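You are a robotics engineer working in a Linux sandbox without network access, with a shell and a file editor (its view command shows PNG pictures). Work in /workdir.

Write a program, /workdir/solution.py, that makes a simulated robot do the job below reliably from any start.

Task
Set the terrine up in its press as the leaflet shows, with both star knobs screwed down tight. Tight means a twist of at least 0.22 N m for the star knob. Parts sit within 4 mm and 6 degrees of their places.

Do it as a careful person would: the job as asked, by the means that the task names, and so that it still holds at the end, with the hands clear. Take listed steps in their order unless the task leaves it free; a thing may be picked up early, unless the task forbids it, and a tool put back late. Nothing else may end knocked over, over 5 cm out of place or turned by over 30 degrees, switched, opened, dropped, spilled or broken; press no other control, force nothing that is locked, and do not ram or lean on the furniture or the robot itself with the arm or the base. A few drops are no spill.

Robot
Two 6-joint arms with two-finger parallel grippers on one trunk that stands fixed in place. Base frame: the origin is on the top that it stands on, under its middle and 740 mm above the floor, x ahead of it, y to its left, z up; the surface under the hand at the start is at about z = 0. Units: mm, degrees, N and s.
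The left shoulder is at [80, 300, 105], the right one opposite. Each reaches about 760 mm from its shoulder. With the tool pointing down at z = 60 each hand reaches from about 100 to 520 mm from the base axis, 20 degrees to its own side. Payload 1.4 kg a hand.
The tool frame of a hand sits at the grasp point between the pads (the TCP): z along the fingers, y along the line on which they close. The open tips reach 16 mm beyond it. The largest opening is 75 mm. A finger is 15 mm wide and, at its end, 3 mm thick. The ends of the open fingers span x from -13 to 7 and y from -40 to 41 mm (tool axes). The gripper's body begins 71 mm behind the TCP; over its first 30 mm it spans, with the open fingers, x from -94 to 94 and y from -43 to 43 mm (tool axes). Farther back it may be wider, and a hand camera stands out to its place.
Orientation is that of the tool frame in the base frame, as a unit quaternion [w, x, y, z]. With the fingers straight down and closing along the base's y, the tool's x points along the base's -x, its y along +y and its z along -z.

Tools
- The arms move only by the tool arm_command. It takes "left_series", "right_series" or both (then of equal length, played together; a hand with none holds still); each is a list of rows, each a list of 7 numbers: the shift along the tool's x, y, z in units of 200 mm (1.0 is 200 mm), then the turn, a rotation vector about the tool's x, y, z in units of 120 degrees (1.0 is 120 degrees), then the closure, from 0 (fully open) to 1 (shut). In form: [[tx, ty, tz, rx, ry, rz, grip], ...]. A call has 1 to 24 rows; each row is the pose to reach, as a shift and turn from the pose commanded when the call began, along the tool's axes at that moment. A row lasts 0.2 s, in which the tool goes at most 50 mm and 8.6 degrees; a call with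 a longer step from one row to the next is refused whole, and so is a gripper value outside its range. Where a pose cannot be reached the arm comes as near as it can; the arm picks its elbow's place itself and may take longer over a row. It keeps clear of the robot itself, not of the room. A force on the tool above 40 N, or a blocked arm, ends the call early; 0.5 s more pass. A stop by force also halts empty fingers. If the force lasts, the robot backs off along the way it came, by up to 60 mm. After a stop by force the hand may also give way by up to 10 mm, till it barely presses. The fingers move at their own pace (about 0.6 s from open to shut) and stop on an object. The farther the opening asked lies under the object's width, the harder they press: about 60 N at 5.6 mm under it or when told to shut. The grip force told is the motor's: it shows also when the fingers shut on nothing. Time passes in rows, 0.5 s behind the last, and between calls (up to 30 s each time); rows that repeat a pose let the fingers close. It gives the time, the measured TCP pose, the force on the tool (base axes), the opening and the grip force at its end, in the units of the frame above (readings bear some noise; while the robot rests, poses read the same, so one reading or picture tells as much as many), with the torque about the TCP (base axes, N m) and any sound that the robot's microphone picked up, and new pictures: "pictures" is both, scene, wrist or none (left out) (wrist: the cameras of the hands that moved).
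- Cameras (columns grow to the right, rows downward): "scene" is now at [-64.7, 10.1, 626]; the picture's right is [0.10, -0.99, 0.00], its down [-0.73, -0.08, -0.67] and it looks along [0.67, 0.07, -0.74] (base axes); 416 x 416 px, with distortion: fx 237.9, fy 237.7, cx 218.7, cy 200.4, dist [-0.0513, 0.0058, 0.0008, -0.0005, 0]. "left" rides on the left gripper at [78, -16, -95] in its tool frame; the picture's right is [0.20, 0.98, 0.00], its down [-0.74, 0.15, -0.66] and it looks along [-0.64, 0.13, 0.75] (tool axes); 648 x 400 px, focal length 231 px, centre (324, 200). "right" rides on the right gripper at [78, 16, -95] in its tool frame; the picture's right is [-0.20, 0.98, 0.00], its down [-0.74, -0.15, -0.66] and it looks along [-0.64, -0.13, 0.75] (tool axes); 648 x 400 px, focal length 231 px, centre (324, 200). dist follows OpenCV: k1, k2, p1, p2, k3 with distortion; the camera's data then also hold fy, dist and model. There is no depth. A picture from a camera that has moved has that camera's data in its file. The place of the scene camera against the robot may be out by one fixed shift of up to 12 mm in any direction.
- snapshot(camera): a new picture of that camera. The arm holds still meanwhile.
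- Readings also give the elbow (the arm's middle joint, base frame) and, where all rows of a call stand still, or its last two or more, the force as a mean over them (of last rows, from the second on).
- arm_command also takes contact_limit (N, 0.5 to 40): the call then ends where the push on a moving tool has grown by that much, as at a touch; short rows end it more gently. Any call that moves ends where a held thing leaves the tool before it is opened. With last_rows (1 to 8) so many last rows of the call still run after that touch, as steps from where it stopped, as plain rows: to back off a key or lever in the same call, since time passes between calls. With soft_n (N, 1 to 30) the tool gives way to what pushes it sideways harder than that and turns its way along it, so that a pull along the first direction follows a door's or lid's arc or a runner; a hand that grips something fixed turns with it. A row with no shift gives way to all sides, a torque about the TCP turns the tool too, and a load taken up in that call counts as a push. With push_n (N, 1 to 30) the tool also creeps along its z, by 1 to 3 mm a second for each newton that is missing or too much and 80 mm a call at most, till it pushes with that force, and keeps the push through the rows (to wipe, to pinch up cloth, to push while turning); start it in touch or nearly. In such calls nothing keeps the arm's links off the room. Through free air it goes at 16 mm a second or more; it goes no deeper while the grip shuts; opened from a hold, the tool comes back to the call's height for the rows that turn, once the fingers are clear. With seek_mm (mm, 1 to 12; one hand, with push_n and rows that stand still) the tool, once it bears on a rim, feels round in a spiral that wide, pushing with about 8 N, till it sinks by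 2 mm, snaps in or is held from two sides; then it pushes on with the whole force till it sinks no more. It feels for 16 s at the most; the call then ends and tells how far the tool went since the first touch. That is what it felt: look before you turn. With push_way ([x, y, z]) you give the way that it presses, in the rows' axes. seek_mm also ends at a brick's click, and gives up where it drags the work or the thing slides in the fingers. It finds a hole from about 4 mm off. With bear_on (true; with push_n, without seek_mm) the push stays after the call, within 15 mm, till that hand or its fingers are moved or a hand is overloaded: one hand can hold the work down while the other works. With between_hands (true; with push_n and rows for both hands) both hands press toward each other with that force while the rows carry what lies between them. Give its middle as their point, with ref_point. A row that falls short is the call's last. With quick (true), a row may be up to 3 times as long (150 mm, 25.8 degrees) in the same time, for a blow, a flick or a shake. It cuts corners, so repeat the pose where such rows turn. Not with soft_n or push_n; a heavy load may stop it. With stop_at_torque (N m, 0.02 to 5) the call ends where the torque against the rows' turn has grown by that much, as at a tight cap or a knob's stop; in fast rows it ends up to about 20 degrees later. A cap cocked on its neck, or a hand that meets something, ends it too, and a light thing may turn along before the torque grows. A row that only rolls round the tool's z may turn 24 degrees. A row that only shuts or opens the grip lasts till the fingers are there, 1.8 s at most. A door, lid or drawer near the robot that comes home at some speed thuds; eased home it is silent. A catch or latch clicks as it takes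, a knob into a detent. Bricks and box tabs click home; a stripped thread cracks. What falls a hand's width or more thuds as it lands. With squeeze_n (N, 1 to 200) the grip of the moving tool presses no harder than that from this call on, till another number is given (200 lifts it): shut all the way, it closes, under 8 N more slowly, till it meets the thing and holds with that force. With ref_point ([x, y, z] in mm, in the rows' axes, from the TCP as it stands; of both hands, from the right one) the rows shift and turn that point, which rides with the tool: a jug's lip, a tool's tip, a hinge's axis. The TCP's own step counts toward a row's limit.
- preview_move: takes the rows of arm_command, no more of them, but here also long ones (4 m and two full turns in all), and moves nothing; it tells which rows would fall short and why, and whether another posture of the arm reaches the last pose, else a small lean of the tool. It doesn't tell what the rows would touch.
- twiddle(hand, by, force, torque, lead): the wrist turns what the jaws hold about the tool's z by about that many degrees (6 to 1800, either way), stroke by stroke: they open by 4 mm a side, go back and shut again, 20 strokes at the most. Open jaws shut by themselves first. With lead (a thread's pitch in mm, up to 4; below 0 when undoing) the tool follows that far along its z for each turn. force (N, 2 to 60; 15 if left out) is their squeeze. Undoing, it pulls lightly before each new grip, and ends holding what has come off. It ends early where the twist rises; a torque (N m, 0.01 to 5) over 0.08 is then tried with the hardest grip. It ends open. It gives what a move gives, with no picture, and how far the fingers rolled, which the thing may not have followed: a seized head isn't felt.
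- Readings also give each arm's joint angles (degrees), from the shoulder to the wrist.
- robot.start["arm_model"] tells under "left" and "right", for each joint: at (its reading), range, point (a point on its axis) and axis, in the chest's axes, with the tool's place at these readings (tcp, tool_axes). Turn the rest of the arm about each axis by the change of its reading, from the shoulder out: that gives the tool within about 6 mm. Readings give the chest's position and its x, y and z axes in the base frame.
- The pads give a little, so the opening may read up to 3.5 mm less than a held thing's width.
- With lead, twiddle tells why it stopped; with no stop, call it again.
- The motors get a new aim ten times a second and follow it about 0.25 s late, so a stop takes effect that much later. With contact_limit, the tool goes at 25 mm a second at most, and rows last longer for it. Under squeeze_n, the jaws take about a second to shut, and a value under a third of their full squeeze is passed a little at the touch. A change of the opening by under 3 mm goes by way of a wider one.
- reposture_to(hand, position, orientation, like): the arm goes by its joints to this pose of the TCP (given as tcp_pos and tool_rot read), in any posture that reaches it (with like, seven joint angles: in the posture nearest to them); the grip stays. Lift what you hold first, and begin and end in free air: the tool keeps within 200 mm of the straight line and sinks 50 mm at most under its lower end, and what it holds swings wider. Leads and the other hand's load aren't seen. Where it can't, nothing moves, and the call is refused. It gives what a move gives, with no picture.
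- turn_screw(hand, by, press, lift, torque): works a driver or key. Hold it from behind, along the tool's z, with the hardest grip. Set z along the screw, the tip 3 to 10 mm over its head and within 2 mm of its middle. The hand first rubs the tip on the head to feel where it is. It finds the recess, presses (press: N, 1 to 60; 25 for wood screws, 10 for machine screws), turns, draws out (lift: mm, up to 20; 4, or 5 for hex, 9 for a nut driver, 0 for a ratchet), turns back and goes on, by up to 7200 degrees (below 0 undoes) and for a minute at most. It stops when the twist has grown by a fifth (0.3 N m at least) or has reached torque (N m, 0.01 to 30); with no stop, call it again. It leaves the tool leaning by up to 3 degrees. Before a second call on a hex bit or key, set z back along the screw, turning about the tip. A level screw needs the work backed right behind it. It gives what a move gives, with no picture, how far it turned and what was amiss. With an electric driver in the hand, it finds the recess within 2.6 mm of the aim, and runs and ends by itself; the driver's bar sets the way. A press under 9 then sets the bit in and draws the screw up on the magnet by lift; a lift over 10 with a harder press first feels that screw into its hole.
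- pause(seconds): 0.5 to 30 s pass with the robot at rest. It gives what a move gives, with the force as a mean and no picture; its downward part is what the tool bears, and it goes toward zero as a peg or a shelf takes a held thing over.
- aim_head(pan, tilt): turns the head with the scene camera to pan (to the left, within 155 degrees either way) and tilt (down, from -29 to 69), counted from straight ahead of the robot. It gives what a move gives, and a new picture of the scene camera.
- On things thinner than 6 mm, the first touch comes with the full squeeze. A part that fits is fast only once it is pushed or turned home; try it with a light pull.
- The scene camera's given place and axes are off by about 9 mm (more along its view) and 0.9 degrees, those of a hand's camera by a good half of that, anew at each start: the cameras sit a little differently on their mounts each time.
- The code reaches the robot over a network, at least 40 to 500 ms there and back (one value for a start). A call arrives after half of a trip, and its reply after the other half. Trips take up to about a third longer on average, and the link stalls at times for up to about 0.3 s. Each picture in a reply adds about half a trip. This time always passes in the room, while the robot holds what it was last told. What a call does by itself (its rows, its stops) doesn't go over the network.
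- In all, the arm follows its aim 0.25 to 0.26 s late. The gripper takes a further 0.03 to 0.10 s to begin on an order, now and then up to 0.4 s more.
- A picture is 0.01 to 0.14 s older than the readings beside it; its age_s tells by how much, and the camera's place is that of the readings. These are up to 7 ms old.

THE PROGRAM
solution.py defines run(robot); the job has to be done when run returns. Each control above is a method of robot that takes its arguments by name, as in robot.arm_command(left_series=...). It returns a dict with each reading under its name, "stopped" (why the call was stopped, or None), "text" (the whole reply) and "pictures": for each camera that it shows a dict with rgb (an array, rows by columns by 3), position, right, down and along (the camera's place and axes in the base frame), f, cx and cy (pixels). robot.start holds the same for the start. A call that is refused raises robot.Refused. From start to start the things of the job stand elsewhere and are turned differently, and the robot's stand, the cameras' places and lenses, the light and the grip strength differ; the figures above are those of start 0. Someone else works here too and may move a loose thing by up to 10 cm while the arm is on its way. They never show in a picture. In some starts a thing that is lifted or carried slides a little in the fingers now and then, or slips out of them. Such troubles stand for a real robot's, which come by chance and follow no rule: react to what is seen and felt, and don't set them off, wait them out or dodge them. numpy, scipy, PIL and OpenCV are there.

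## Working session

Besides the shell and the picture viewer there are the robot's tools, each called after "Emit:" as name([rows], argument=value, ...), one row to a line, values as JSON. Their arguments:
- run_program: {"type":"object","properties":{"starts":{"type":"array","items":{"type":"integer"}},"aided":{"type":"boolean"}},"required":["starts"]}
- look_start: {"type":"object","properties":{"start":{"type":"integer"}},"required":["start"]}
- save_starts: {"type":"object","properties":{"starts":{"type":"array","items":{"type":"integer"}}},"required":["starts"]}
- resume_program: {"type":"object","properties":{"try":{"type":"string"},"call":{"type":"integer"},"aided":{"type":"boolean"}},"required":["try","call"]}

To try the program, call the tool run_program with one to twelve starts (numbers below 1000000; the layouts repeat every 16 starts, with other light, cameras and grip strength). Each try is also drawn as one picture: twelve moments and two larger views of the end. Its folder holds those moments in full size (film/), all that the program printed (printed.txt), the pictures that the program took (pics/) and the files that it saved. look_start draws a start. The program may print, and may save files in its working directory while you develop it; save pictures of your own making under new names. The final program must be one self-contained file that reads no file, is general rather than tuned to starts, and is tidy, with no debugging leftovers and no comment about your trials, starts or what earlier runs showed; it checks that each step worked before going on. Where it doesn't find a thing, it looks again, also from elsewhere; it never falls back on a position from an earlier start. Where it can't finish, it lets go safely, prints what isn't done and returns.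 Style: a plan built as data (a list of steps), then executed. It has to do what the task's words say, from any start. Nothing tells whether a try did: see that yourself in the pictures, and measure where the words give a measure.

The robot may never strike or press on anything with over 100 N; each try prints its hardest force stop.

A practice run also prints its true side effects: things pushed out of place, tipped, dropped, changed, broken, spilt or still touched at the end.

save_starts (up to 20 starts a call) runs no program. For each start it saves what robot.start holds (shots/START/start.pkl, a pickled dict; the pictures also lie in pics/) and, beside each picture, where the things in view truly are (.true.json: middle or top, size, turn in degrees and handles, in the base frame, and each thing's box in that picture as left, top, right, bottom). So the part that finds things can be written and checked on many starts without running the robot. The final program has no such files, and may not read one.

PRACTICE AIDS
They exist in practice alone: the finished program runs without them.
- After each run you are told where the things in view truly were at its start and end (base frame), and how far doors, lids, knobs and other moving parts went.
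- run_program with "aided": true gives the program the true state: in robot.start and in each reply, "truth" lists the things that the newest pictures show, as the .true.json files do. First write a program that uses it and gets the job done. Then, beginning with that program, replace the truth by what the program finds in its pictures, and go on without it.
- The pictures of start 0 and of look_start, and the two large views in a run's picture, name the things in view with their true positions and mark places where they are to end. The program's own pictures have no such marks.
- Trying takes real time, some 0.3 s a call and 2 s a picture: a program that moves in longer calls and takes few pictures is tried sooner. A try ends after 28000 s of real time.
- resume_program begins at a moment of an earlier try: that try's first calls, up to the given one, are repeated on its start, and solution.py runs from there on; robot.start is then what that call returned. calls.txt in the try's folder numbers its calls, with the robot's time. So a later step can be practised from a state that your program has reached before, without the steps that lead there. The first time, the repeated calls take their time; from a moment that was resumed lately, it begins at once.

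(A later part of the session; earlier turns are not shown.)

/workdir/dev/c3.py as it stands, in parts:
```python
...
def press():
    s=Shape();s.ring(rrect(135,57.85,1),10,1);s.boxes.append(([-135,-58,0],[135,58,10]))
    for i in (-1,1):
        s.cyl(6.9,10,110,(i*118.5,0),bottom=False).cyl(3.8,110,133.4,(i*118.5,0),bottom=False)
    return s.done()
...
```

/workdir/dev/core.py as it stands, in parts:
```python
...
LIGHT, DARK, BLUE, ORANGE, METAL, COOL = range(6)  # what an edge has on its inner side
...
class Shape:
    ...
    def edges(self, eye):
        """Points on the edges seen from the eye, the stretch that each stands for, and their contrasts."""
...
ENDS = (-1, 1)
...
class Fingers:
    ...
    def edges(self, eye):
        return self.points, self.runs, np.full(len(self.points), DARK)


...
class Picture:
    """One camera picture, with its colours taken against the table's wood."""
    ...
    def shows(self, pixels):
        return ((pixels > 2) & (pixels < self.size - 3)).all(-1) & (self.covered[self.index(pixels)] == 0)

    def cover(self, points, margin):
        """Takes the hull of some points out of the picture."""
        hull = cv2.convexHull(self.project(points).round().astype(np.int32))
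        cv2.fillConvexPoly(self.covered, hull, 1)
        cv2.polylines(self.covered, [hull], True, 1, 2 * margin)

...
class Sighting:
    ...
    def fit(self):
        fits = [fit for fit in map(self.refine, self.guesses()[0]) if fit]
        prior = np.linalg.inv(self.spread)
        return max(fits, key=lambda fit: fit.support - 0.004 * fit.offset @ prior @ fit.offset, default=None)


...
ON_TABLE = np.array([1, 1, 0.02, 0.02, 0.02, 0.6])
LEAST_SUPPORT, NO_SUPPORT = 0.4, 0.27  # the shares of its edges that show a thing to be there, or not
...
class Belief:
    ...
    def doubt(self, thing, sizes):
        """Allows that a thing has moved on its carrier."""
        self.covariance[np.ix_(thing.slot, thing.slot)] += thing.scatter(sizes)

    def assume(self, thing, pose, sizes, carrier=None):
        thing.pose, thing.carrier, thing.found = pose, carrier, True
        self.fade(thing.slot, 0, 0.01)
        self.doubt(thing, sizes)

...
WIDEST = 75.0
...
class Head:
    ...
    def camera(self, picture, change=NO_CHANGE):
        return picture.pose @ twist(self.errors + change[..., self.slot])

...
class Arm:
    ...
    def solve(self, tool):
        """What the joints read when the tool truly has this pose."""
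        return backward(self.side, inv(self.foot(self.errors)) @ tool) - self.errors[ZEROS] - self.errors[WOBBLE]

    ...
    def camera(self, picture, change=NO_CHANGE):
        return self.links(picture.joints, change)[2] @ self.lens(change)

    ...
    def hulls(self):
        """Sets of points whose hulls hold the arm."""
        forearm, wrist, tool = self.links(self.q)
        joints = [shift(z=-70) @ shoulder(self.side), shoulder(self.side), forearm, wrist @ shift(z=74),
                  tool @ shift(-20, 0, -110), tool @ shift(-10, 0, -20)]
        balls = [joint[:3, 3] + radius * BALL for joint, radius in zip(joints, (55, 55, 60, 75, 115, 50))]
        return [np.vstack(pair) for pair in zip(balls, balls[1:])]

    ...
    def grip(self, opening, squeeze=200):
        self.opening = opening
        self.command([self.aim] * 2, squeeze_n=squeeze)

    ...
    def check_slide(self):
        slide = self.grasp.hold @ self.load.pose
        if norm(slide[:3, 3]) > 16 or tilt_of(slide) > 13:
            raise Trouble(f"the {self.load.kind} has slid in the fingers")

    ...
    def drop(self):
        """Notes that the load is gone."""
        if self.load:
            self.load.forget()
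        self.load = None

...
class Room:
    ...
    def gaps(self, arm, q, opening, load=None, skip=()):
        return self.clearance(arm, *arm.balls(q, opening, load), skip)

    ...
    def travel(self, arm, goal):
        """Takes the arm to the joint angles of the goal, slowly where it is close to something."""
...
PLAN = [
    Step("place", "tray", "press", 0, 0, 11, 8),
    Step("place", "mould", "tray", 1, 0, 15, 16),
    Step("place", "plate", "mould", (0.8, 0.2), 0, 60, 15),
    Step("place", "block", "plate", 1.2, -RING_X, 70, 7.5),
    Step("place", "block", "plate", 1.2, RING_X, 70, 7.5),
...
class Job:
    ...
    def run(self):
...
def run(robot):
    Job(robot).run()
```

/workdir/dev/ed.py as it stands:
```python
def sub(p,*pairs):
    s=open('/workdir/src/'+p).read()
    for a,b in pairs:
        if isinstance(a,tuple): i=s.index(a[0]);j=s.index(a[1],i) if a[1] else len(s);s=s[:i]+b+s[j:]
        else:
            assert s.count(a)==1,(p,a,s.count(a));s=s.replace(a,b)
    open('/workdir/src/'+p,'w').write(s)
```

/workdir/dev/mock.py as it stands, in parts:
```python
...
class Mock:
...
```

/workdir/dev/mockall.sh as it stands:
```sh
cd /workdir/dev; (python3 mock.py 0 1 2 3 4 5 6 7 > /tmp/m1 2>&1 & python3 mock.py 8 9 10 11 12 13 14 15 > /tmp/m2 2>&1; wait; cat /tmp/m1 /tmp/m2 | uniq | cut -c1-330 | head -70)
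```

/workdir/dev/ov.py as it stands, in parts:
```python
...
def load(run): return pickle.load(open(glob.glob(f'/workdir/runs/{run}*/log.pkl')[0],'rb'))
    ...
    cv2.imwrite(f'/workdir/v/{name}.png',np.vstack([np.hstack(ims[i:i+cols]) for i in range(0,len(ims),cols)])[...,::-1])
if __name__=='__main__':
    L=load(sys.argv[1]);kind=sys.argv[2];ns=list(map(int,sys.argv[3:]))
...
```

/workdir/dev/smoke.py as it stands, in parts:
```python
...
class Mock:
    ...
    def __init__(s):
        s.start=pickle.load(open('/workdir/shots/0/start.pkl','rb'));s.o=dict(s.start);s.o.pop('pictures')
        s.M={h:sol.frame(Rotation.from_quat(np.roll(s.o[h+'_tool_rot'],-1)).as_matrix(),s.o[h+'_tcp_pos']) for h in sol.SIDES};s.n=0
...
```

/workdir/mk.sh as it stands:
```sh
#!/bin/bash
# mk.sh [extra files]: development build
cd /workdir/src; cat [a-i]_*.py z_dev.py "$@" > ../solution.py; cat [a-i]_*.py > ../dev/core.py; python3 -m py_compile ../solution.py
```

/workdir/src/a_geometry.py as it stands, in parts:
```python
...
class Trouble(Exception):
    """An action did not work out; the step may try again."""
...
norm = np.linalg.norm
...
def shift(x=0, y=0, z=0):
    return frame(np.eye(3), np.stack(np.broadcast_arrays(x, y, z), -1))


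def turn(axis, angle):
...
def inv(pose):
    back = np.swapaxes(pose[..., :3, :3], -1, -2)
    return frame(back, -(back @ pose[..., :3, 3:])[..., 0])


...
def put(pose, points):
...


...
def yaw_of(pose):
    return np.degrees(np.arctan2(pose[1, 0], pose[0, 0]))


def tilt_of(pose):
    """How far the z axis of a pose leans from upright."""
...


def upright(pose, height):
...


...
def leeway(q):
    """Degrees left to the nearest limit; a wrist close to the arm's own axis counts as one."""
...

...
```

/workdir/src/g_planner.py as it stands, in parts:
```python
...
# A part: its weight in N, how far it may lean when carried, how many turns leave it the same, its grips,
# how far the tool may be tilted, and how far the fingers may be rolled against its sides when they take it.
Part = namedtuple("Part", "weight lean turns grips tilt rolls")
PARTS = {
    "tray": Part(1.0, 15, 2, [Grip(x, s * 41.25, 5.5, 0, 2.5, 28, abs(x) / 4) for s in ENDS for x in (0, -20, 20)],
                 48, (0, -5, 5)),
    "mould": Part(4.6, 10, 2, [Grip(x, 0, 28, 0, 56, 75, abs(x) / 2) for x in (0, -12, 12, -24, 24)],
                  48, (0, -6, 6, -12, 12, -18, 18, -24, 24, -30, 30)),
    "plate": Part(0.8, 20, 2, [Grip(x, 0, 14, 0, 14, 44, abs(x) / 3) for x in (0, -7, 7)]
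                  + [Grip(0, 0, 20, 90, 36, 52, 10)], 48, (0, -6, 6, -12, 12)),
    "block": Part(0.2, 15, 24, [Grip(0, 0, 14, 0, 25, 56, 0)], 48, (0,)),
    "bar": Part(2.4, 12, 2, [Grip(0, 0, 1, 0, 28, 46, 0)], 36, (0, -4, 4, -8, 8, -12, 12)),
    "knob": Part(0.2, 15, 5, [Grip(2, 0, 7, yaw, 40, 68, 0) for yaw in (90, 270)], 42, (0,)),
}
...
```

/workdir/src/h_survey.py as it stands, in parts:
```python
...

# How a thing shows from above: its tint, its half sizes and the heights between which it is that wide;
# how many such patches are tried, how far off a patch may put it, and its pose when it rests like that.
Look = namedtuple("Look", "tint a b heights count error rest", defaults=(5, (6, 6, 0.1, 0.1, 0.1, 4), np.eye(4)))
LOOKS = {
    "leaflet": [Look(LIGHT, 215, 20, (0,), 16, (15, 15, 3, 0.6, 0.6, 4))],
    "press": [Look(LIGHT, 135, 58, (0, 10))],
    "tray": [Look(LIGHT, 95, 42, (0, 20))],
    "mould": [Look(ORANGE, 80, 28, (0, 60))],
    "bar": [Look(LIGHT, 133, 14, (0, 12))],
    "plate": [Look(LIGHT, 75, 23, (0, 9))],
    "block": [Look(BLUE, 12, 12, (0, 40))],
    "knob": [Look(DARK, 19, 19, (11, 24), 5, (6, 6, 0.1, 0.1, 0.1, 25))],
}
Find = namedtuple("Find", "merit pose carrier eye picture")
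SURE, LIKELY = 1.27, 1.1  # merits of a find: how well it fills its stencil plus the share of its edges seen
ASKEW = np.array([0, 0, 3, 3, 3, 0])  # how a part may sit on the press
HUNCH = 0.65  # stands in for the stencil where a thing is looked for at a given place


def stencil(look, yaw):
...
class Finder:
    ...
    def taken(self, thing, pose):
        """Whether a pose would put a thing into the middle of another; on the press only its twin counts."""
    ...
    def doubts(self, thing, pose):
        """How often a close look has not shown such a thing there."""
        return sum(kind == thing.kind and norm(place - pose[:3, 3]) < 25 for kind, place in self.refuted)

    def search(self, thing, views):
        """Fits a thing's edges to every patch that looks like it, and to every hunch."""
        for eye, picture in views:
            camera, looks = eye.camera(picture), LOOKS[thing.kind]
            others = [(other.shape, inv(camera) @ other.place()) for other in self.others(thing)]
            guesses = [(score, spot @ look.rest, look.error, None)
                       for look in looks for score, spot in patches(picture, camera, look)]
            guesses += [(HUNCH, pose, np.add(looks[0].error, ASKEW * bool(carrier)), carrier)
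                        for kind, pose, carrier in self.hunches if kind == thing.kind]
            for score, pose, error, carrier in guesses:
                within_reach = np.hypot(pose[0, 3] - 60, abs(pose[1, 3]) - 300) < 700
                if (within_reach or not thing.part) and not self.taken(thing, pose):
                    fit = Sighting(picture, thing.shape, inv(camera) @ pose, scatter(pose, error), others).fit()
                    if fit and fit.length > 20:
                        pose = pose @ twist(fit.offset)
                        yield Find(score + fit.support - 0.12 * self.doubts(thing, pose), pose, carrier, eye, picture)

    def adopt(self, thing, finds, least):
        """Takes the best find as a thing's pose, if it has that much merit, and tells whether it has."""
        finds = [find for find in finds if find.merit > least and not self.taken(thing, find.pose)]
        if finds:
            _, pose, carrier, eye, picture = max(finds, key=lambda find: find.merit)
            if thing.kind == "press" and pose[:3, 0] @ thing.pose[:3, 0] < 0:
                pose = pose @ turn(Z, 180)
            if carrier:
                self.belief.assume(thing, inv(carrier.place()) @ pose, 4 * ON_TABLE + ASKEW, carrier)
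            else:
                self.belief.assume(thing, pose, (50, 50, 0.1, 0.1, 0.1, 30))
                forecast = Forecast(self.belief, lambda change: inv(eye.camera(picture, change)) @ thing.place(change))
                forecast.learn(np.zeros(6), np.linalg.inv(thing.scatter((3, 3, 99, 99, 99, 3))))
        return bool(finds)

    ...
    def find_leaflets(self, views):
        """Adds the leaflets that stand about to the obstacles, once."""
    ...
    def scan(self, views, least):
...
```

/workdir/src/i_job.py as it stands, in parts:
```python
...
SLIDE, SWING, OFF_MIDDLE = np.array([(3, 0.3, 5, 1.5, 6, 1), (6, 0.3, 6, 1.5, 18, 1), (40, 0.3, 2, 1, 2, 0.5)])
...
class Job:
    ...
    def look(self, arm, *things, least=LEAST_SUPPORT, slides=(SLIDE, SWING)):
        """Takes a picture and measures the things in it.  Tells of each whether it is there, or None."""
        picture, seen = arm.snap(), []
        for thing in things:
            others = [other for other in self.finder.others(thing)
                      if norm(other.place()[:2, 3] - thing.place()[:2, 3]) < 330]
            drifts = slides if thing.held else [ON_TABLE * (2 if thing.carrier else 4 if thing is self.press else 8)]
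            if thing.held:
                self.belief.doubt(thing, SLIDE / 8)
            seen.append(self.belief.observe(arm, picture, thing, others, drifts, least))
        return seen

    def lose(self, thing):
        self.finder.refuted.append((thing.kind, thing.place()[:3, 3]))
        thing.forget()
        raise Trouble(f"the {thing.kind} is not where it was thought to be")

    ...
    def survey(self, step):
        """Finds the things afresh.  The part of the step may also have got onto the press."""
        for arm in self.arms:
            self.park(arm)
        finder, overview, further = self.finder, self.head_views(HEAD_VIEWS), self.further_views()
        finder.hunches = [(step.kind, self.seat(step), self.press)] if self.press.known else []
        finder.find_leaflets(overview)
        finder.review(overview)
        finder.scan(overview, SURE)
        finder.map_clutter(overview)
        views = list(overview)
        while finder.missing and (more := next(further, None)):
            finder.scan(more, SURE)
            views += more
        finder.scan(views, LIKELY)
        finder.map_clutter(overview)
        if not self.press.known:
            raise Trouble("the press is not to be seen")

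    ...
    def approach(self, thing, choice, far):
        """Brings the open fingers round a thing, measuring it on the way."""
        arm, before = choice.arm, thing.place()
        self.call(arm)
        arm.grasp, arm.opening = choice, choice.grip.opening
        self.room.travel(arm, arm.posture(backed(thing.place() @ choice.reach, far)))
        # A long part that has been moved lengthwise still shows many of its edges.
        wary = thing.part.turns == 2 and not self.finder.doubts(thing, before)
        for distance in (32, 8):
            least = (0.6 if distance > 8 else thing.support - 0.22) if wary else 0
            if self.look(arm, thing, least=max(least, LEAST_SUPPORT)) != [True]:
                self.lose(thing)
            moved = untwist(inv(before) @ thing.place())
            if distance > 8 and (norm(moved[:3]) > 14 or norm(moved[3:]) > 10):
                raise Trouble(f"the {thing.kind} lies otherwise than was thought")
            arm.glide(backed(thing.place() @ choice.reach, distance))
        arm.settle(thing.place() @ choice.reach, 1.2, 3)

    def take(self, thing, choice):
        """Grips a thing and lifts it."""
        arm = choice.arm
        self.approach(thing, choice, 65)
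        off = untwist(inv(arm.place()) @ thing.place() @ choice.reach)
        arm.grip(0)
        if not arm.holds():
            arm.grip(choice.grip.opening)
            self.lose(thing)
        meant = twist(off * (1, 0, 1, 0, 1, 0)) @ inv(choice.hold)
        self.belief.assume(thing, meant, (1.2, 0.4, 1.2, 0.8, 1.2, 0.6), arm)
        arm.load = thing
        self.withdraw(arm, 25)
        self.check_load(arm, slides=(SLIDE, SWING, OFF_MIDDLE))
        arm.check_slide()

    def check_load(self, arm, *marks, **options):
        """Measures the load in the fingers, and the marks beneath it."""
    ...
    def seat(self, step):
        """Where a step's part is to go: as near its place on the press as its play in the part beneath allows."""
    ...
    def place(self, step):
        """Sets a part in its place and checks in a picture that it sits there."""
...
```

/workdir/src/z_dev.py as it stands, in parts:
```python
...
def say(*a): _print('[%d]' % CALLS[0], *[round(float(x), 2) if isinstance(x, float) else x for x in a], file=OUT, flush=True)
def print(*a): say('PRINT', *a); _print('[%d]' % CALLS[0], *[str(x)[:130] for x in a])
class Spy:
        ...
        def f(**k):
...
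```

```bash
cd /workdir; rm -rf old/src_022; cp -r src old/src_022; cat > dev/e1.py <<'E'
from ed import sub
sub('h_survey.py',
(("# How a thing shows from above","Find = namedtuple"),'''# How a thing shows from above: its tint, its half sizes and the heights between which it is that wide;
# how far off a patch may put it, how many such patches are tried, its pose when it rests like that,
# and by how much such a find has to beat one of the usual kind.
FLAT = np.array([6, 6, 0.1, 0.1, 0.1, 4])
LEANING = np.array([8, 8, 7, 7, 7, 4])  # a part that has fallen may lie on the edge of something
Look = namedtuple("Look", "tint a b heights error count rest handicap", defaults=(FLAT, 5, np.eye(4), 0))
LOOKS = {
    "leaflet": [Look(LIGHT, 215, 20, (0,), (15, 15, 3, 0.6, 0.6, 4), 16)],
    "press": [Look(LIGHT, 135, 58, (0, 10))],
    "tray": [Look(LIGHT, 95, 42, (0, 20)), Look(LIGHT, 95, 42, (7, 27), LEANING, 3, shift(z=7), 0.12)],
    "mould": [Look(ORANGE, 80, 28, (0, 60)), Look(ORANGE, 80, 28, (7, 67), LEANING, 3, shift(z=7), 0.12)],
    "plate": [Look(LIGHT, 75, 23, (0, 9)), Look(LIGHT, 75, 23, (7, 16), LEANING, 3, shift(z=7), 0.12)],
    "bar": [Look(LIGHT, 133, 14, (0, 12)), Look(LIGHT, 133, 14, (7, 19), LEANING, 3, shift(z=7), 0.12)],
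    "block": [Look(BLUE, 12, 12, (0, 40))] + [
        Look(BLUE, 20, 12, (4, 20), FLAT * (1, 1, 1, 1, 1, 4), 3, shift(-20 * s, 0, 12.2) @ turn(Y, 90 * s), 0.18)
        for s in ENDS],
    "knob": [Look(DARK, 19, 19, (11, 24), FLAT * (1, 1, 1, 1, 1, 6))],
}
'''),
('"merit pose carrier eye picture"','"merit pose error carrier eye picture"'),
('''        """How often a close look has not shown such a thing there."""
        return sum(kind == thing.kind and norm(place - pose[:3, 3]) < 25 for kind, place in self.refuted)
''','''        """How often a close look has not shown such a thing there, standing or lying like that."""
        return sum(kind == thing.kind and norm(other[:3, 3] - pose[:3, 3]) < 25 and tilt_of(inv(other) @ pose) < 45
                   for kind, other in self.refuted)
'''),
('''            guesses = [(score, spot @ look.rest, look.error, None)
''','''            guesses = [(score - look.handicap, spot @ look.rest, look.error, None)
'''),
('''np.add(looks[0].error, ASKEW * bool(carrier)), carrier)''','''looks[0].error + ASKEW * bool(carrier or tilt_of(pose) > 1), carrier)'''),
('''                        yield Find(score + fit.support - 0.12 * self.doubts(thing, pose), pose, carrier, eye, picture)
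''','''                        merit = score + fit.support - 0.12 * self.doubts(thing, pose)
                        yield Find(merit, pose, error, carrier, eye, picture)
'''),
("_, pose, carrier, eye, picture = max","_, pose, error, carrier, eye, picture = max"),
("self.belief.assume(thing, pose, (50, 50, 0.1, 0.1, 0.1, 30))","self.belief.assume(thing, pose, np.maximum(error * bool(thing.part), (50, 50, 0.1, 0.1, 0.1, 30)))"),
("(15, 15, 3, 0.6, 0.6, 4), 16","np.array([15, 15, 3, 0.6, 0.6, 4]), 16"),
)
sub('g_planner.py',
("""# how far the tool may be tilted, and how far the fingers may be rolled against its sides when they take it.
Part = namedtuple("Part", "weight lean turns grips tilt rolls")""","""# how far the tool may be tilted, how far the fingers may be rolled against its sides when they take it,
# and the share of its edges that a good view from near shows.
Part = namedtuple("Part", "weight lean turns grips tilt rolls match")"""),
("48, (0, -5, 5)),","48, (0, -5, 5), 0.57),"),
("-24, 24, -30, 30)),","-24, 24, -30, 30), 0.62),"),
("48, (0, -6, 6, -12, 12)),","48, (0, -6, 6, -12, 12), 0.53),"),
("56, 0)], 48, (0,)),","56, 0)], 48, (0,), 0.68),"),
("-8, 8, -12, 12)),","-8, 8, -12, 12), 0.6),"),
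("42, (0,)),","42, (0,), 0.5),"))
sub('i_job.py',
("""            drifts = slides if thing.held else [ON_TABLE * (2 if thing.carrier else 4 if thing is self.press else 8)]
            if thing.held:
                self.belief.doubt(thing, SLIDE / 8)
""","""            if thing.held:
                drifts = slides
                self.belief.doubt(thing, SLIDE / 8)
            elif thing.carrier or thing is self.press:
                drifts = [ON_TABLE * (2 if thing.carrier else 4)]
            else:
                drifts = [ON_TABLE * 8] + [LEANING] * bool(self.finder.doubts(thing, thing.place()))
"""),
("self.finder.refuted.append((thing.kind, thing.place()[:3, 3]))","self.finder.refuted.append((thing.kind, thing.place()))"),
("""        finder.hunches = [(step.kind, self.seat(step), self.press)] if self.press.known else []
""","""        finder.hunches = [(step.kind, shift(z=height) @ self.seat(step), self.press)
                          for height in (0, step.entry) if self.press.known]
"""),
("""        # A long part that has been moved lengthwise still shows many of its edges.
        wary = thing.part.turns == 2 and not self.finder.doubts(thing, before)
        for distance in (32, 8):
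            least = (0.6 if distance > 8 else thing.support - 0.22) if wary else 0
""","""        # A part that lies otherwise than is thought may still show many of its edges.
        wary = self.finder.doubts(thing, before) < 2 and not thing.carrier
        for distance in (32, 8):
            least = (thing.part.match if distance > 8 else thing.support - 0.22) if wary else 0
"""),
("""        arm.check_slide()

    def check_load""","""        if thing.support < NO_SUPPORT:
            raise Trouble(f"the {thing.kind} is not held as was meant")
        arm.check_slide()

    def check_load"""),
)
E
./py dev/e1.py && ./mk.sh; ls dev; sed -n 1,40p dev/off.py | cut -c1-200
```

```text
base.py
bias.py
c1.pkl
c1.py
c2.py
c3.pkl
c3.py
c4.py
c5.py
col.py
core.py
dims.py
drops.py
e1.py
e2.py
e3.py
e4.py
ed.py
fr.py
full.py
g1.pkl
g1.py
g2.pkl
g2.py
g3.pkl
g3.py
g4.py
g5.pkl
g5.py
hq.py
ins.py
k1.py
k2.py
k3.py
k4.py
kin0.py
kn.py
lay.py
mk0.pkl
mock.py
mockall.sh
mont.py
mv0.py
off.py
ov.py
reach.py
sb.py
sb2.py
sc.py
scenes.pkl
smoke.py
st.py
stk.py
stk2.py
stv.py
sw.py
t1.py
t2.py
t3.py
t4.py
tb.py
tl.py
tq.py
ts.py
tw.py
vis0.py
from ov import *
NAMES = {'terrine press': 'press', 'drip tray': 'tray', 'terrine mould': 'mould', 'pressing plate': 'plate', 'bridge bar': 'bar', 'pusher block': 'block', 'star knob': 'knob'}
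for r in sys.argv[1:]:
    L=load(r);last={}
    for e in L:
        if e['kind']!='obs' or not e['truth']: continue
        P=[t for t in e['truth'] if t['name']=='terrine press']
        if not P: continue
        T=inv(shift(*P[0]['centre'][:2])@turn(Z,P[0]['yaw']))
        for t in e['truth']:
            k=NAMES.get(t['name'])
            if k in('tray','mould','plate','block'):
                c=put(T,np.array([t['centre']],float))[0]
                z={'tray':11,'mould':15,'plate':60,'block':70}[k]
                if norm(c[:2])<60 and abs(t['foot_top_z'][0]-z)<2:
                    if k=='block': k+='+-'[int(c[0]<0)];c[0]-=48*np.sign(c[0])
                    if k not in last or norm(last[k][-1][1]-c[:2])>1.2: last.setdefault(k,[]).append((e['n'],c[:2]))
    print(r,' | '.join(k+' '+' '.join('%d(%.1f,%.1f)'%(n,*c) for n,c in v) for k,v in last.items()))
```

```bash
cd /workdir; cat > dev/e1.py <<'E'
from ed import sub
sub('h_survey.py',("np.maximum(error * bool(thing.part), (50","np.maximum(error, (50"))
E
./py dev/e1.py && ./mk.sh; cat > dev/sv.py <<'E'
# first survey, offline, on logged head pictures
from ov import *
import time
NAMES = {'terrine press': 'press', 'drip tray': 'tray', 'terrine mould': 'mould', 'pressing plate': 'plate', 'bridge bar': 'bar', 'pusher block': 'block', 'star knob': 'knob'}
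class R:
    start=pickle.load(open('/workdir/shots/0/start.pkl','rb'))
def survey(E):
    job=Job(R());job.head.wood=E[0]['wood']
    views=[]
    for e in E:
        p=Picture(e['data'],e['wood'])
        for arm,q in zip(job.arms,e['q']):
            arm.q=q
            for hull in arm.hulls(): p.cover(put(inv(job.head.camera(p)),hull),1)
        views.append((job.head,p))
    return job,views
if __name__=='__main__':
  for r in sys.argv[1:]:
    L=load(r);E=[e for e in L if e['kind']=='scene'][:3];job,views=survey(E);f=job.finder;t0=time.process_time();out=[]
    old=f.adopt
    def adopt(thing,finds,least):
        finds=list(finds);ok=old(thing,finds,least)
        if thing.part:
            T=[t for e in E for t in e['truth'] if NAMES.get(t['name'])==thing.kind]
            free=[x for x in finds if not f.taken(thing,x.pose)]
            a=max([x.merit for x in free if x.error[2]<1 and tilt_of(x.pose)<45],default=0);b=max([x.merit for x in free if x.error[2]>1 or tilt_of(x.pose)>45],default=0)
            d=min(norm(thing.place()[:2,3]-t['centre'][:2]) for t in T) if ok else -1
            out.append('%s %.2f/%.2f%s'%(thing.kind[:2],a,b,' !!' if b>a or d>20 or d<0 else ''))
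        return ok
    f.adopt=adopt;f.find_leaflets(views);f.scan(views,SURE)
    print(r[-2:],' '.join(out),'%.0fs'%(time.process_time()-t0),flush=True)
E
R=$(ls runs | grep -E "^0(18|20|21)"); (./py dev/sv.py $(echo $R | cut -d' ' -f1-18) > /tmp/a1 2>&1 & ./py dev/sv.py $(echo $R | cut -d' ' -f19-) > /tmp/a2 2>&1; wait); cat /tmp/a1 /tmp/a2
```

```text
48 tr 1.57/1.44 mo 1.63/1.52 pl 1.44/1.32 bl 1.63/1.65 !! bl 1.52/1.64 !! ba 1.51/1.38 kn 1.62/0.00 kn 1.59/0.00 22s
49 tr 1.63/1.52 mo 1.70/1.60 pl 1.51/1.41 bl 1.77/1.65 bl 1.51/1.65 !! ba 1.73/1.62 kn 1.67/0.00 kn 1.64/0.00 21s
50 tr 1.64/1.52 mo 1.66/1.58 pl 1.58/1.47 bl 1.77/1.69 bl 1.72/1.68 ba 1.95/1.82 kn 1.71/0.00 kn 1.70/0.00 21s
51 tr 1.65/1.52 mo 1.69/1.58 !! pl 1.58/1.45 bl 1.71/1.66 bl 1.66/1.38 ba 1.83/1.70 kn 1.72/0.00 kn 1.70/0.00 21s
52 tr 1.62/1.48 mo 1.81/1.74 pl 1.56/1.44 bl 1.83/1.71 bl 1.75/1.71 ba 1.89/1.77 kn 1.73/0.00 kn 1.73/0.00 16s
53 tr 1.43/1.30 mo 1.74/1.64 pl 1.56/1.43 bl 1.54/1.57 !! bl 1.49/1.50 !! ba 1.91/1.80 kn 1.63/0.00 kn 1.58/0.00 20s
54 tr 1.37/1.24 mo 1.65/1.54 pl 1.56/1.43 bl 1.69/1.59 bl 1.66/0.96 ba 1.93/1.82 kn 1.68/0.00 kn 1.63/0.00 21s
55 tr 1.55/1.44 mo 1.78/1.72 pl 1.55/1.43 bl 1.78/1.62 bl 1.72/1.53 ba 1.87/1.77 kn 1.72/0.00 kn 1.70/0.00 22s
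56 tr 1.62/1.50 mo 1.78/1.67 pl 1.54/1.40 bl 1.70/1.66 bl 1.70/1.62 ba 1.89/1.75 kn 1.69/0.00 kn 1.69/0.00 22s
57 tr 1.33/1.23 mo 1.74/1.64 pl 1.57/1.44 bl 1.76/1.50 bl 1.66/1.50 ba 1.70/1.61 kn 1.75/0.00 kn 1.68/0.00 21s
58 tr 1.57/1.46 mo 1.76/1.67 pl 1.51/1.39 bl 1.75/1.70 bl 1.58/1.57 ba 1.84/1.74 kn 1.70/0.00 kn 1.70/0.00 21s
59 tr 1.51/1.38 mo 1.68/1.58 pl 1.48/1.37 bl 1.66/1.63 bl 1.61/1.63 !! ba 1.89/1.77 kn 1.71/0.00 kn 1.64/0.00 24s
60 tr 1.52/1.39 mo 1.64/1.53 pl 1.57/1.45 bl 1.79/1.66 bl 1.73/1.66 ba 1.87/1.74 kn 1.71/0.00 kn 1.70/0.00 21s
61 tr 1.59/1.53 mo 1.70/1.69 pl 1.56/1.44 bl 1.57/1.66 !! bl 1.53/1.61 !! ba 1.78/1.67 kn 1.70/0.00 kn 1.62/0.00 22s
62 tr 1.66/1.53 mo 1.80/1.69 pl 1.59/1.48 bl 1.73/1.64 bl 1.68/1.64 ba 1.79/1.66 kn 1.74/0.00 kn 1.69/0.00 22s
63 tr 1.49/1.34 mo 1.79/1.69 pl 1.45/1.33 bl 1.74/1.60 bl 1.42/1.60 !! ba 1.93/1.81 kn 1.67/0.00 kn 1.64/0.00 22s
64 tr 1.65/1.52 mo 1.68/1.56 pl 1.44/1.33 bl 1.73/1.68 bl 1.66/1.68 !! ba 1.58/1.46 kn 1.72/0.00 kn 1.69/0.00 22s
65 tr 1.66/1.56 mo 1.73/1.61 pl 1.50/1.39 bl 1.67/1.65 bl 1.51/1.65 !! ba 1.73/1.62 kn 1.66/0.00 kn 1.59/0.00 22s
66 tr 1.58/1.45 mo 1.67/1.61 pl 1.56/1.44 bl 1.72/1.66 bl 1.64/1.66 !! ba 1.93/1.82 kn 1.62/0.00 kn 1.55/0.00 22s
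67 tr 1.71/1.60 mo 1.74/1.63 pl 1.61/1.48 bl 1.79/1.68 bl 1.77/1.68 ba 1.78/1.69 kn 1.75/0.00 kn 1.75/0.00 23s
68 tr 1.59/1.46 mo 1.79/1.71 pl 1.54/1.42 bl 1.80/1.66 bl 1.63/1.66 !! ba 1.90/1.79 kn 1.73/0.00 kn 1.67/0.00 21s
69 tr 1.57/1.43 mo 1.74/1.64 pl 1.56/1.42 bl 1.70/1.66 bl 1.64/1.66 !! ba 1.92/1.80 kn 1.70/0.00 kn 1.68/0.00 19s
70 tr 1.44/1.30 mo 1.63/1.52 pl 1.59/1.46 bl 1.66/1.58 bl 1.63/0.98 ba 1.90/1.80 kn 1.68/0.00 kn 1.53/0.00 16s
71 tr 1.55/1.43 mo 1.77/1.69 pl 1.53/1.40 bl 1.74/1.63 bl 1.68/1.56 ba 1.87/1.77 kn 1.71/0.00 kn 1.69/0.00 21s
72 tr 1.63/1.51 mo 1.75/1.64 pl 1.58/1.45 bl 1.69/1.65 bl 1.65/1.65 ba 1.90/1.76 kn 1.69/0.00 kn 1.66/0.00 21s
73 tr 1.37/1.25 mo 1.76/1.65 pl 1.58/1.44 bl 1.78/1.51 bl 1.72/1.51 ba 1.71/1.62 kn 1.80/0.00 kn 1.70/0.00 22s
74 tr 1.52/1.41 mo 1.74/1.64 pl 1.49/1.38 bl 1.56/1.55 bl 1.51/1.55 !! ba 1.88/1.76 kn 1.66/0.00 kn 1.60/0.00 21s
75 tr 1.60/1.49 mo 1.67/1.60 pl 1.51/1.39 bl 1.67/1.63 bl 1.55/1.62 !! ba 1.89/1.79 kn 1.66/0.00 kn 1.62/0.00 22s
76 tr 1.41/1.30 mo 1.65/1.53 !! pl 1.49/1.36 bl 1.69/1.60 bl 1.63/1.60 ba 1.89/1.78 kn 1.65/0.00 kn 1.56/0.00 21s
77 tr 1.73/1.61 mo 1.76/1.72 pl 1.57/1.44 bl 1.69/1.69 bl 1.59/1.69 !! ba 1.81/1.68 kn 1.75/0.00 kn 1.68/0.00 23s
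78 tr 1.64/1.52 mo 1.79/1.69 pl 1.66/1.52 bl 1.80/1.67 bl 1.72/1.67 ba 1.80/1.70 kn 1.73/0.00 kn 1.73/0.00 21s
79 tr 1.52/1.39 mo 1.81/1.71 pl 1.44/1.32 bl 1.73/1.64 bl 1.57/1.64 !! ba 1.93/1.82 kn 1.65/0.00 kn 1.64/0.00 22s
80 tr 1.62/1.49 mo 1.67/1.55 pl 1.46/1.35 bl 1.79/1.71 bl 1.73/1.71 ba 1.59/1.47 kn 1.72/0.00 kn 1.70/0.00 22s
83 tr 1.69/1.57 mo 1.73/1.62 pl 1.58/1.45 bl 1.71/1.60 bl 1.65/1.60 ba 1.76/1.66 kn 1.73/0.00 kn 1.73/0.00 24s
86 tr 1.40/1.27 mo 1.64/1.53 pl 1.54/1.43 bl 1.70/1.50 bl 1.59/1.50 ba 1.92/1.82 kn 1.62/0.00 kn 1.54/0.00 21s
87 tr 1.59/1.47 mo 1.84/1.73 pl 1.54/1.44 bl 1.74/1.62 bl 1.65/1.51 ba 1.88/1.75 kn 1.72/0.00 kn 1.71/0.00 21s
```

```bash
cd /workdir; cat > dev/e1.py <<'E'
from ed import sub
sub('h_survey.py',
(("# How a thing shows from above","Find = namedtuple"),'''# How a thing shows from above: its tint, its half sizes and the heights between which it is that wide;
# how far off a patch may put it, how many such patches are tried, its pose when it rests like that,
# what such a find starts behind by, and what it loses each time that a close look does not bear it out.
FLAT = np.array([6, 6, 0.1, 0.1, 0.1, 4])
LEANING = np.array([8, 8, 7, 7, 7, 4])  # a part that has fallen may lie on the edge of something
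Look = namedtuple("Look", "tint a b heights error count rest handicap penalty", defaults=(FLAT, 5, np.eye(4), 0, 0.12))


def flat_or_leaning(tint, a, b, high):
    return [Look(tint, a, b, (0, high)), Look(tint, a, b, (7, 7 + high), LEANING, 3, shift(z=7), 0.15)]


LOOKS = {
    "leaflet": [Look(LIGHT, 215, 20, (0,), np.array([15, 15, 3, 0.6, 0.6, 4]), 16)],
    "press": [Look(LIGHT, 135, 58, (0, 10))],
    "tray": flat_or_leaning(LIGHT, 95, 42, 20),
    "mould": flat_or_leaning(ORANGE, 80, 28, 60),
    "plate": flat_or_leaning(LIGHT, 75, 23, 9),
    "bar": flat_or_leaning(LIGHT, 133, 14, 12),
    "block": [Look(BLUE, 12, 12, (0, 40), penalty=0.3)] + [
        Look(BLUE, 20, 12, (4, 20), FLAT * (1, 1, 1, 1, 1, 4), 3, shift(-20 * s, 0, 12.2) @ turn(Y, 90 * s), 0.45, 0.3)
        for s in ENDS],
    "knob": [Look(DARK, 19, 19, (11, 24), FLAT * (1, 1, 1, 1, 1, 6))],
}
'''),
("- 0.12 * self.doubts(thing, pose)","- looks[0].penalty * self.doubts(thing, pose)"),
("turn(Y, 90 * s), 0.45, 0.3)","turn(Y, 90 * s), 0.45)"),
)
E
./py dev/e1.py && ./mk.sh
cat > src/y_stress.txt <<'E'


# ---- stress: each kind is dropped once on something
STRESS = dict(todo={'tray', 'mould', 'plate', 'block', 'bar'})
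_insert = Job.insert
def insert(s, arm, step, test):
    thing = arm.load
    if thing.kind not in STRESS['todo']: return _insert(s, arm, step, test)
    STRESS['todo'].remove(thing.kind); rng = np.random.default_rng(int(abs(s.press.place()[0, 3]) * 1000) + len(STRESS['todo']))
    balls = thing.shape.balls()
    for k in range(20000):
        here = thing.place()
        if thing.kind == 'block':
            pose = shift(*(here[:2, 3] + rng.normal(size=2) * 25), rng.uniform(30, 50)) @ turn(Z, rng.uniform(0, 360)) @ turn(Y, 45) @ turn(Z, rng.uniform(0, 360))
            hit = np.ones(3, bool); lo = 0
        else:
            pose = shift(*(here[:2, 3] + rng.normal(size=2) * (60 + k / 30)), rng.uniform(45, 90)) @ turn(Z, yaw_of(here) + rng.normal() * 35)
            pts = put(upright(pose, -3), balls[:, :3]); hit = np.zeros(len(pts), bool); lo = 0.08
            for o in s.things:
                if o.known and o is not thing and not o.carrier: hit |= o.shape.distance(put(inv(o.place()), pts)) < (4 if o.kind in ('knob', 'block') else 0)
            if not lo < hit.mean() < 0.4: continue
        q = arm.solve(pose @ inv(thing.pose))
        if leeway(q) > 5 and s.room.gaps(arm, q, arm.width + 15, thing) > 12 and 140 < pose[0, 3] < 520 and abs(pose[1, 3]) < 400: break
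    else: say('STRESS none'); return _insert(s, arm, step, test)
    say('STRESS drop', thing.kind, pose[:3, 3], 'share', hit.mean())
    s.room.travel(arm, q); arm.grip(min(arm.width + 15, WIDEST)); arm.drop()
    raise Trouble('stress drop')
Job.insert = insert
PLAN[:] = PLAN[:6]
E
./mk.sh y_stress.txt; awk 'length>120{print FILENAME": "FNR": "length}' src/[a-i]_*.py; ./py dev/smoke.py 2>&1 | tail -3 | cut -c1-150; bash dev/mockall.sh | cut -c1-200 | head -20
```

```text
[47] To place the tray: the press is not where it was thought to be.
[49] Not done: place the tray, place the mould, place the plate, place the block, place the block, place the bar.
[49] real 79 cpu 77
To place the tray: the tray is not held as was meant.
Not done: place the tray, place the mould, place the plate, place the block, place the block, place the bar, fasten the knob, fasten the knob.
== start 0 calls 136 rows 999 cpu 7
To place the tray: the tray is not held as was meant.
Not done: place the tray, place the mould, place the plate, place the block, place the block, place the bar, fasten the knob, fasten the knob.
== start 1 calls 140 rows 1122 cpu 7
To place the tray: the tray is not held as was meant.
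Not done: place the tray, place the mould, place the plate, place the block, place the block, place the bar, fasten the knob, fasten the knob.
== start 2 calls 136 rows 973 cpu 8
To place the tray: the tray is not held as was meant.
Not done: place the tray, place the mould, place the plate, place the block, place the block, place the bar, fasten the knob, fasten the knob.
== start 3 calls 136 rows 1026 cpu 11
To place the tray: the tray is not held as was meant.
Not done: place the tray, place the mould, place the plate, place the block, place the block, place the bar, fasten the knob, fasten the knob.
== start 4 calls 140 rows 1041 cpu 10
To place the tray: the tray is not held as was meant.
Not done: place the tray, place the mould, place the plate, place the block, place the block, place the bar, fasten the knob, fasten the knob.
== start 5 calls 141 rows 1165 cpu 11
To place the tray: the tray is not held as was meant.
Not done: place the tray, place the mould, place the plate, place the block, place the block, place the bar, fasten the knob, fasten the knob.
```

```bash
cd /workdir; cat dev/mock.py | cut -c1-260
```

```text
import os;os.environ['OPENBLAS_NUM_THREADS']='1'
import core,pickle,time,sys,json,glob,traceback
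from core import *
np.set_printoptions(precision=1, suppress=True, linewidth=200)
NAMES = {'terrine press': 'press', 'drip tray': 'tray', 'terrine mould': 'mould', 'pressing plate': 'plate', 'bridge bar': 'bar', 'pusher block': 'block', 'star knob': 'knob'}
class Mock:
    class Refused(Exception): pass
    def __init__(s,i):
        s.start=pickle.load(open(f'/workdir/shots/{i}/start.pkl','rb'));s.o=dict(s.start);s.calls=s.rows=s.turns=0
        s.M={h:frame(Rotation.from_quat(np.roll(s.o[h+'_tool_rot'],-1)).as_matrix(),s.o[h+'_tcp_pos']) for h in SIDES}
    def arm_command(s,**k):
        s.calls+=1
        for h in SIDES:
            if h+'_series' in k:
                R=np.array(k[h+'_series']);s.rows+=len(R);P=s.M[h]@twist(R[:,:6]*np.repeat([200,120],3));d=untwist(inv(np.concatenate([s.M[h][None],P[:-1]]))@P)
                if norm(d[:,:3],axis=1).max()>50 or norm(d[:,3:],axis=1).max()>8.6: raise s.Refused('step')
                s.M[h]=P[-1];arm=[a for a in s.job.arms if a.name==h][0]
                q=arm.q
                for qq in backward(SIDES[h],P): qq=qq-arm.sag(qq);q=np.clip(q,qq-deadband(qq),qq+deadband(qq))
                M=forward(SIDES[h],q);s.o[h+'_tcp_pos']=M[:3,3];s.o[h+'_tool_rot']=np.roll(Rotation.from_matrix(M[:3,:3]).as_quat(),1);s.o[h+'_joint angles']=np.insert(q,2,0)
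                w=75*(1-R[-1,6]);s.o[h+'_gripper_width']=w if w>0 else arm.grasp.grip.width-0.5
                s.turns+=k.get('squeeze_n',200)<50;s.o[h+'_wrist_torque']=[0,0,0.6*(s.turns%4==3)]
        return dict(s.o,stopped=None,text='')
    def aim_head(s,**k): return s.start
    def reposture_to(s,**k): return dict(s.o,stopped=None,text='')
def layout(i):
    th={}
    for f in glob.glob(f'/workdir/shots/{i}/pics/*.true.json'):
        for t in json.load(open(f))['things']: th[(t['name'],tuple(t['centre']))]=t
    return list(th.values())
def survey(s,step):
    for t in layout(s.i):
        if t['name'] in NAMES:
            th = next((x for x in s.things if x.kind == NAMES[t['name']] and not x.found),None)
            if th: s.belief.assume(th, shift(*t['centre'][:2],0)@turn(Z,t['yaw']), ON_TABLE)
    for th in s.things:
        if not th.found: s.belief.assume(th,shift(300,-330,0),ON_TABLE)
    if hasattr(s,'extra'): s.extra()
Job.calibrate=lambda s,arm:s.calibrated.add(arm);Job.survey=survey;Job.look=lambda s,arm,*t,**k:[True]*len(t);Arm.see_fingers=lambda s:0
_b=Descent.bites;Descent.bites=lambda s:_b(s) or True
Job.sits_well=lambda s,th,step:(setattr(th,'pose',shift(step.x,0,step.height)@turn(Z,180*round(yaw_of(th.pose)/180))),True)[1]
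_s=Descent.sinks;Descent.sinks=lambda s:_s(s) or True
def wrap(cls, name, after):
    old = getattr(cls, name)
    def new(s, *a, **k):
        r = old(s, *a, **k); after(s, r, *a, **k); return r
    setattr(cls, name, new)
def tilt(c): return round(np.degrees(np.arccos(-c.reach[2,2])))
wrap(Job,'take',lambda s,r,th,c: print(th.kind,c.arm.name[0],'%.0f/%d'%(c.cost,tilt(c)),end=' | '))
wrap(Planner,'turning',lambda s,c,th: print('turn',c.arm and c.arm.name[0],'%.0f/%d'%(c.cost,c.arm and tilt(c)),end=' | '))
wrap(Planner,'relay',lambda s,r,*a: print('relay %.0f'%r[0],end=' '))
if __name__=='__main__':
  for i in map(int,sys.argv[1:]):
    r=Mock(i);j=r.job=Job(r);j.i=i;t=time.time()
    try: j.run()
    except Exception: print(traceback.format_exc()[-700:])
    print('== start',i,'calls',r.calls,'rows',r.rows,'cpu %.0f'%(time.time()-t),flush=True)
```

```bash
cd /workdir; sed -i 's/Job.look=lambda s,arm,\*t,\*\*k:\[True\]\*len(t)/Job.look=lambda s,arm,*t,**k:[setattr(x,"support",1) or True for x in t]/' dev/mock.py; cat > dev/t2.py <<'E'
from mock import *
PLAN[:]=PLAN[:5]
def extra(s):
    if getattr(s,'laid',0): return
    s.laid=1
    for th in s.things:
        if th.kind=='block':
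            sp=shift(*th.pose[:2,3])@turn(Z,np.random.uniform(0,360));rests=[sp@l.rest for l in LOOKS['block'][1:]]
            th.pose=max(rests,key=lambda p:p[:3,2]@((-60,0,620)-p[:3,3]))
Job.extra=extra
np.random.seed(1)
for i in map(int,sys.argv[1:]):
    r=Mock(i);j=r.job=Job(r);j.i=i;t=time.time()
    try: j.run()
    except Exception: print(traceback.format_exc()[-700:])
E
(./py dev/t2.py 0 1 2 3 4 5 6 7 > /tmp/a1 2>&1 & ./py dev/t2.py 8 9 10 11 12 13 14 15 > /tmp/a2 2>&1; wait); cat /tmp/a1 /tmp/a2 | uniq | cut -c1-250 | head -50
```

```text
tray l 15/12 | mould l 30/18 | plate r 23/24 | relay inf relay inf relay inf To place the block: the block cannot be brought to its place.
relay inf relay inf relay inf To place the block: the block cannot be brought to its place.
Not done: place the block, place the block.
tray r 15/0 | relay 21 mould l 12/30 | mould r 12/0 | plate r 29/30 | relay inf relay inf relay inf To place the block: the block cannot be brought to its place.
relay inf relay inf relay inf To place the block: the block cannot be brought to its place.
Not done: place the block, place the block.
tray l 14/12 | mould l 10/0 | plate r 16/18 | relay inf relay inf relay inf To place the block: the block cannot be brought to its place.
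relay inf relay inf relay inf To place the block: the block cannot be brought to its place.
Not done: place the block, place the block.
tray l 15/12 | mould l 33/18 | plate r 43/48 | relay inf relay inf relay inf To place the block: the block cannot be brought to its place.
relay inf relay inf relay inf To place the block: the block cannot be brought to its place.
Not done: place the block, place the block.
tray l 18/12 | relay 57 mould l 43/25 | mould r 13/0 | plate r 18/24 | relay inf relay inf relay inf To place the block: the block cannot be brought to its place.
relay inf relay inf relay inf To place the block: the block cannot be brought to its place.
Not done: place the block, place the block.
tray l 19/6 | relay 33 mould l 21/42 | mould l 10/0 | plate r 26/30 | relay inf relay inf relay inf To place the block: the block cannot be brought to its place.
relay inf relay inf relay inf To place the block: the block cannot be brought to its place.
Not done: place the block, place the block.
tray l 14/6 | mould l 32/18 | plate r 29/30 | relay inf relay inf relay inf To place the block: the block cannot be brought to its place.
relay inf relay inf relay inf To place the block: the block cannot be brought to its place.
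Not done: place the block, place the block.
tray l 15/12 | mould l 32/18 | plate r 26/30 | relay inf relay inf relay inf To place the block: the block cannot be brought to its place.
relay inf relay inf relay inf To place the block: the block cannot be brought to its place.
Not done: place the block, place the block.
tray l 15/6 | mould l 31/18 | plate r 26/30 | relay inf relay inf relay inf To place the block: the block cannot be brought to its place.
relay inf relay inf relay inf To place the block: the block cannot be brought to its place.
Not done: place the block, place the block.
tray l 14/6 | mould l 9/0 | plate r 18/18 | relay inf relay inf relay inf To place the block: the block cannot be brought to its place.
relay inf relay inf relay inf To place the block: the block cannot be brought to its place.
Not done: place the block, place the block.
tray l 19/0 | relay 20 mould l 8/6 | mould r 12/0 | plate r 13/12 | relay inf relay inf relay inf To place the block: the block cannot be brought to its place.
relay inf relay inf relay inf To place the block: the block cannot be brought to its place.
Not done: place the block, place the block.
tray l 18/12 | mould l 33/8 | plate r 15/12 | relay inf relay inf relay inf To place the block: the block cannot be brought to its place.
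relay inf relay inf relay inf To place the block: the block cannot be brought to its place.
Not done: place the block, place the block.
tray l 16/6 | mould l 21/6 | plate r 26/24 | relay inf relay inf relay inf To place the block: the block cannot be brought to its place.
relay inf relay inf relay inf To place the block: the block cannot be brought to its place.
Not done: place the block, place the block.
tray r 14/12 | relay 27 mould l 18/36 | mould r 13/0 | plate r 12/12 | relay inf relay inf relay inf To place the block: the block cannot be brought to its place.
relay inf relay inf relay inf To place the block: the block cannot be brought to its place.
Not done: place the block, place the block.
tray l 14/6 | mould l 12/6 | plate l 14/18 | relay inf relay inf relay inf To place the block: the block cannot be brought to its place.
relay inf relay inf relay inf To place the block: the block cannot be brought to its place.
Not done: place the block, place the block.
tray r 19/24 | relay 24 mould l 14/30 | mould r 12/0 | plate r 13/12 | relay inf relay inf relay inf To place the block: the block cannot be brought to its place.
relay inf relay inf relay inf To place the block: the block cannot be brought to its place.
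Not done: place the block, place the block.
```

```bash
cd /workdir; sed -i 's/56, 0)\], 48, (0,), 0.68)/56, 0)], 78, (0,), 0.68)/' src/g_planner.py; ./mk.sh y_stress.txt; (./py dev/t2.py 0 1 2 3 4 5 6 7 > /tmp/a1 2>&1 & ./py dev/t2.py 8 9 10 11 12 13 14 15 > /tmp/a2 2>&1; wait); cat /tmp/a1 /tmp/a2 | uniq | sed 's/^tray.*plate [lr] [0-9/]* |//' | cut -c1-200 | head -50
```

```text
 relay inf block r 53/54 | relay inf relay inf relay inf To place the block: the block cannot be brought to its place.
relay inf relay inf relay inf To place the block: the block cannot be brought to its place.
Not done: place the block.
 relay inf relay inf relay inf To place the block: the block cannot be brought to its place.
relay inf relay inf relay inf To place the block: the block cannot be brought to its place.
Not done: place the block, place the block.
 relay inf relay inf relay inf To place the block: the block cannot be brought to its place.
relay inf relay inf relay inf To place the block: the block cannot be brought to its place.
Not done: place the block, place the block.
 relay inf block r 50/54 | relay inf block r 59/60 | The terrine is in its press and both knobs are tight.
 relay inf relay inf relay inf To place the block: the block cannot be brought to its place.
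relay inf relay inf relay inf To place the block: the block cannot be brought to its place.
Not done: place the block, place the block.
 relay inf relay inf relay inf To place the block: the block cannot be brought to its place.
relay inf relay inf relay inf To place the block: the block cannot be brought to its place.
Not done: place the block, place the block.
 relay inf relay inf relay inf To place the block: the block cannot be brought to its place.
relay inf relay inf relay inf To place the block: the block cannot be brought to its place.
Not done: place the block, place the block.
 relay inf block l 50/54 | relay inf block r 56/60 | The terrine is in its press and both knobs are tight.
 relay inf block r 45/54 | relay inf block r 51/54 | The terrine is in its press and both knobs are tight.
 block r 45/54 | relay inf block l 55/54 | The terrine is in its press and both knobs are tight.
 relay inf relay inf relay inf To place the block: the block cannot be brought to its place.
relay inf relay inf relay inf To place the block: the block cannot be brought to its place.
Not done: place the block, place the block.
 relay inf block r 71/72 | relay inf relay inf relay inf To place the block: the block cannot be brought to its place.
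relay inf relay inf relay inf To place the block: the block cannot be brought to its place.
Not done: place the block.
 relay inf block l 57/60 | relay inf block r 87/78 | The terrine is in its press and both knobs are tight.
 relay inf relay inf relay inf To place the block: the block cannot be brought to its place.
relay inf relay inf relay inf To place the block: the block cannot be brought to its place.
Not done: place the block, place the block.
 relay inf block r 47/54 | relay inf block r 68/66 | The terrine is in its press and both knobs are tight.
 relay inf block r 63/66 | relay inf relay inf relay inf To place the block: the block cannot be brought to its place.
relay inf relay inf relay inf To place the block: the block cannot be brought to its place.
Not done: place the block.
```

```bash
cd /workdir; ls src; diff -q src old/src_022; tail -c 300 solution.py; ls runs | tail -3; grep -n "78, (0,)" src/g_planner.py
```

```text
a_geometry.py
b_parts.py
c_vision.py
d_belief.py
e_arm.py
f_room.py
g_planner.py
h_survey.py
i_job.py
y_stress.txt
z_dev.py
Files src/g_planner.py and old/src_022/g_planner.py differ
Files src/h_survey.py and old/src_022/h_survey.py differ
Files src/i_job.py and old/src_022/i_job.py differ
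Only in src: y_stress.txt
3]) < 400: break
    else: say('STRESS none'); return _insert(s, arm, step, test)
    say('STRESS drop', thing.kind, pose[:3, 3], 'share', hit.mean())
    s.room.travel(arm, q); arm.grip(min(arm.width + 15, WIDEST)); arm.drop()
    raise Trouble('stress drop')
Job.insert = insert
PLAN[:] = PLAN[:6]
021_start87
022_start90
022_start93
19:    "block": Part(0.2, 15, 24, [Grip(0, 0, 14, 0, 25, 56, 0)], 78, (0,), 0.68),
```

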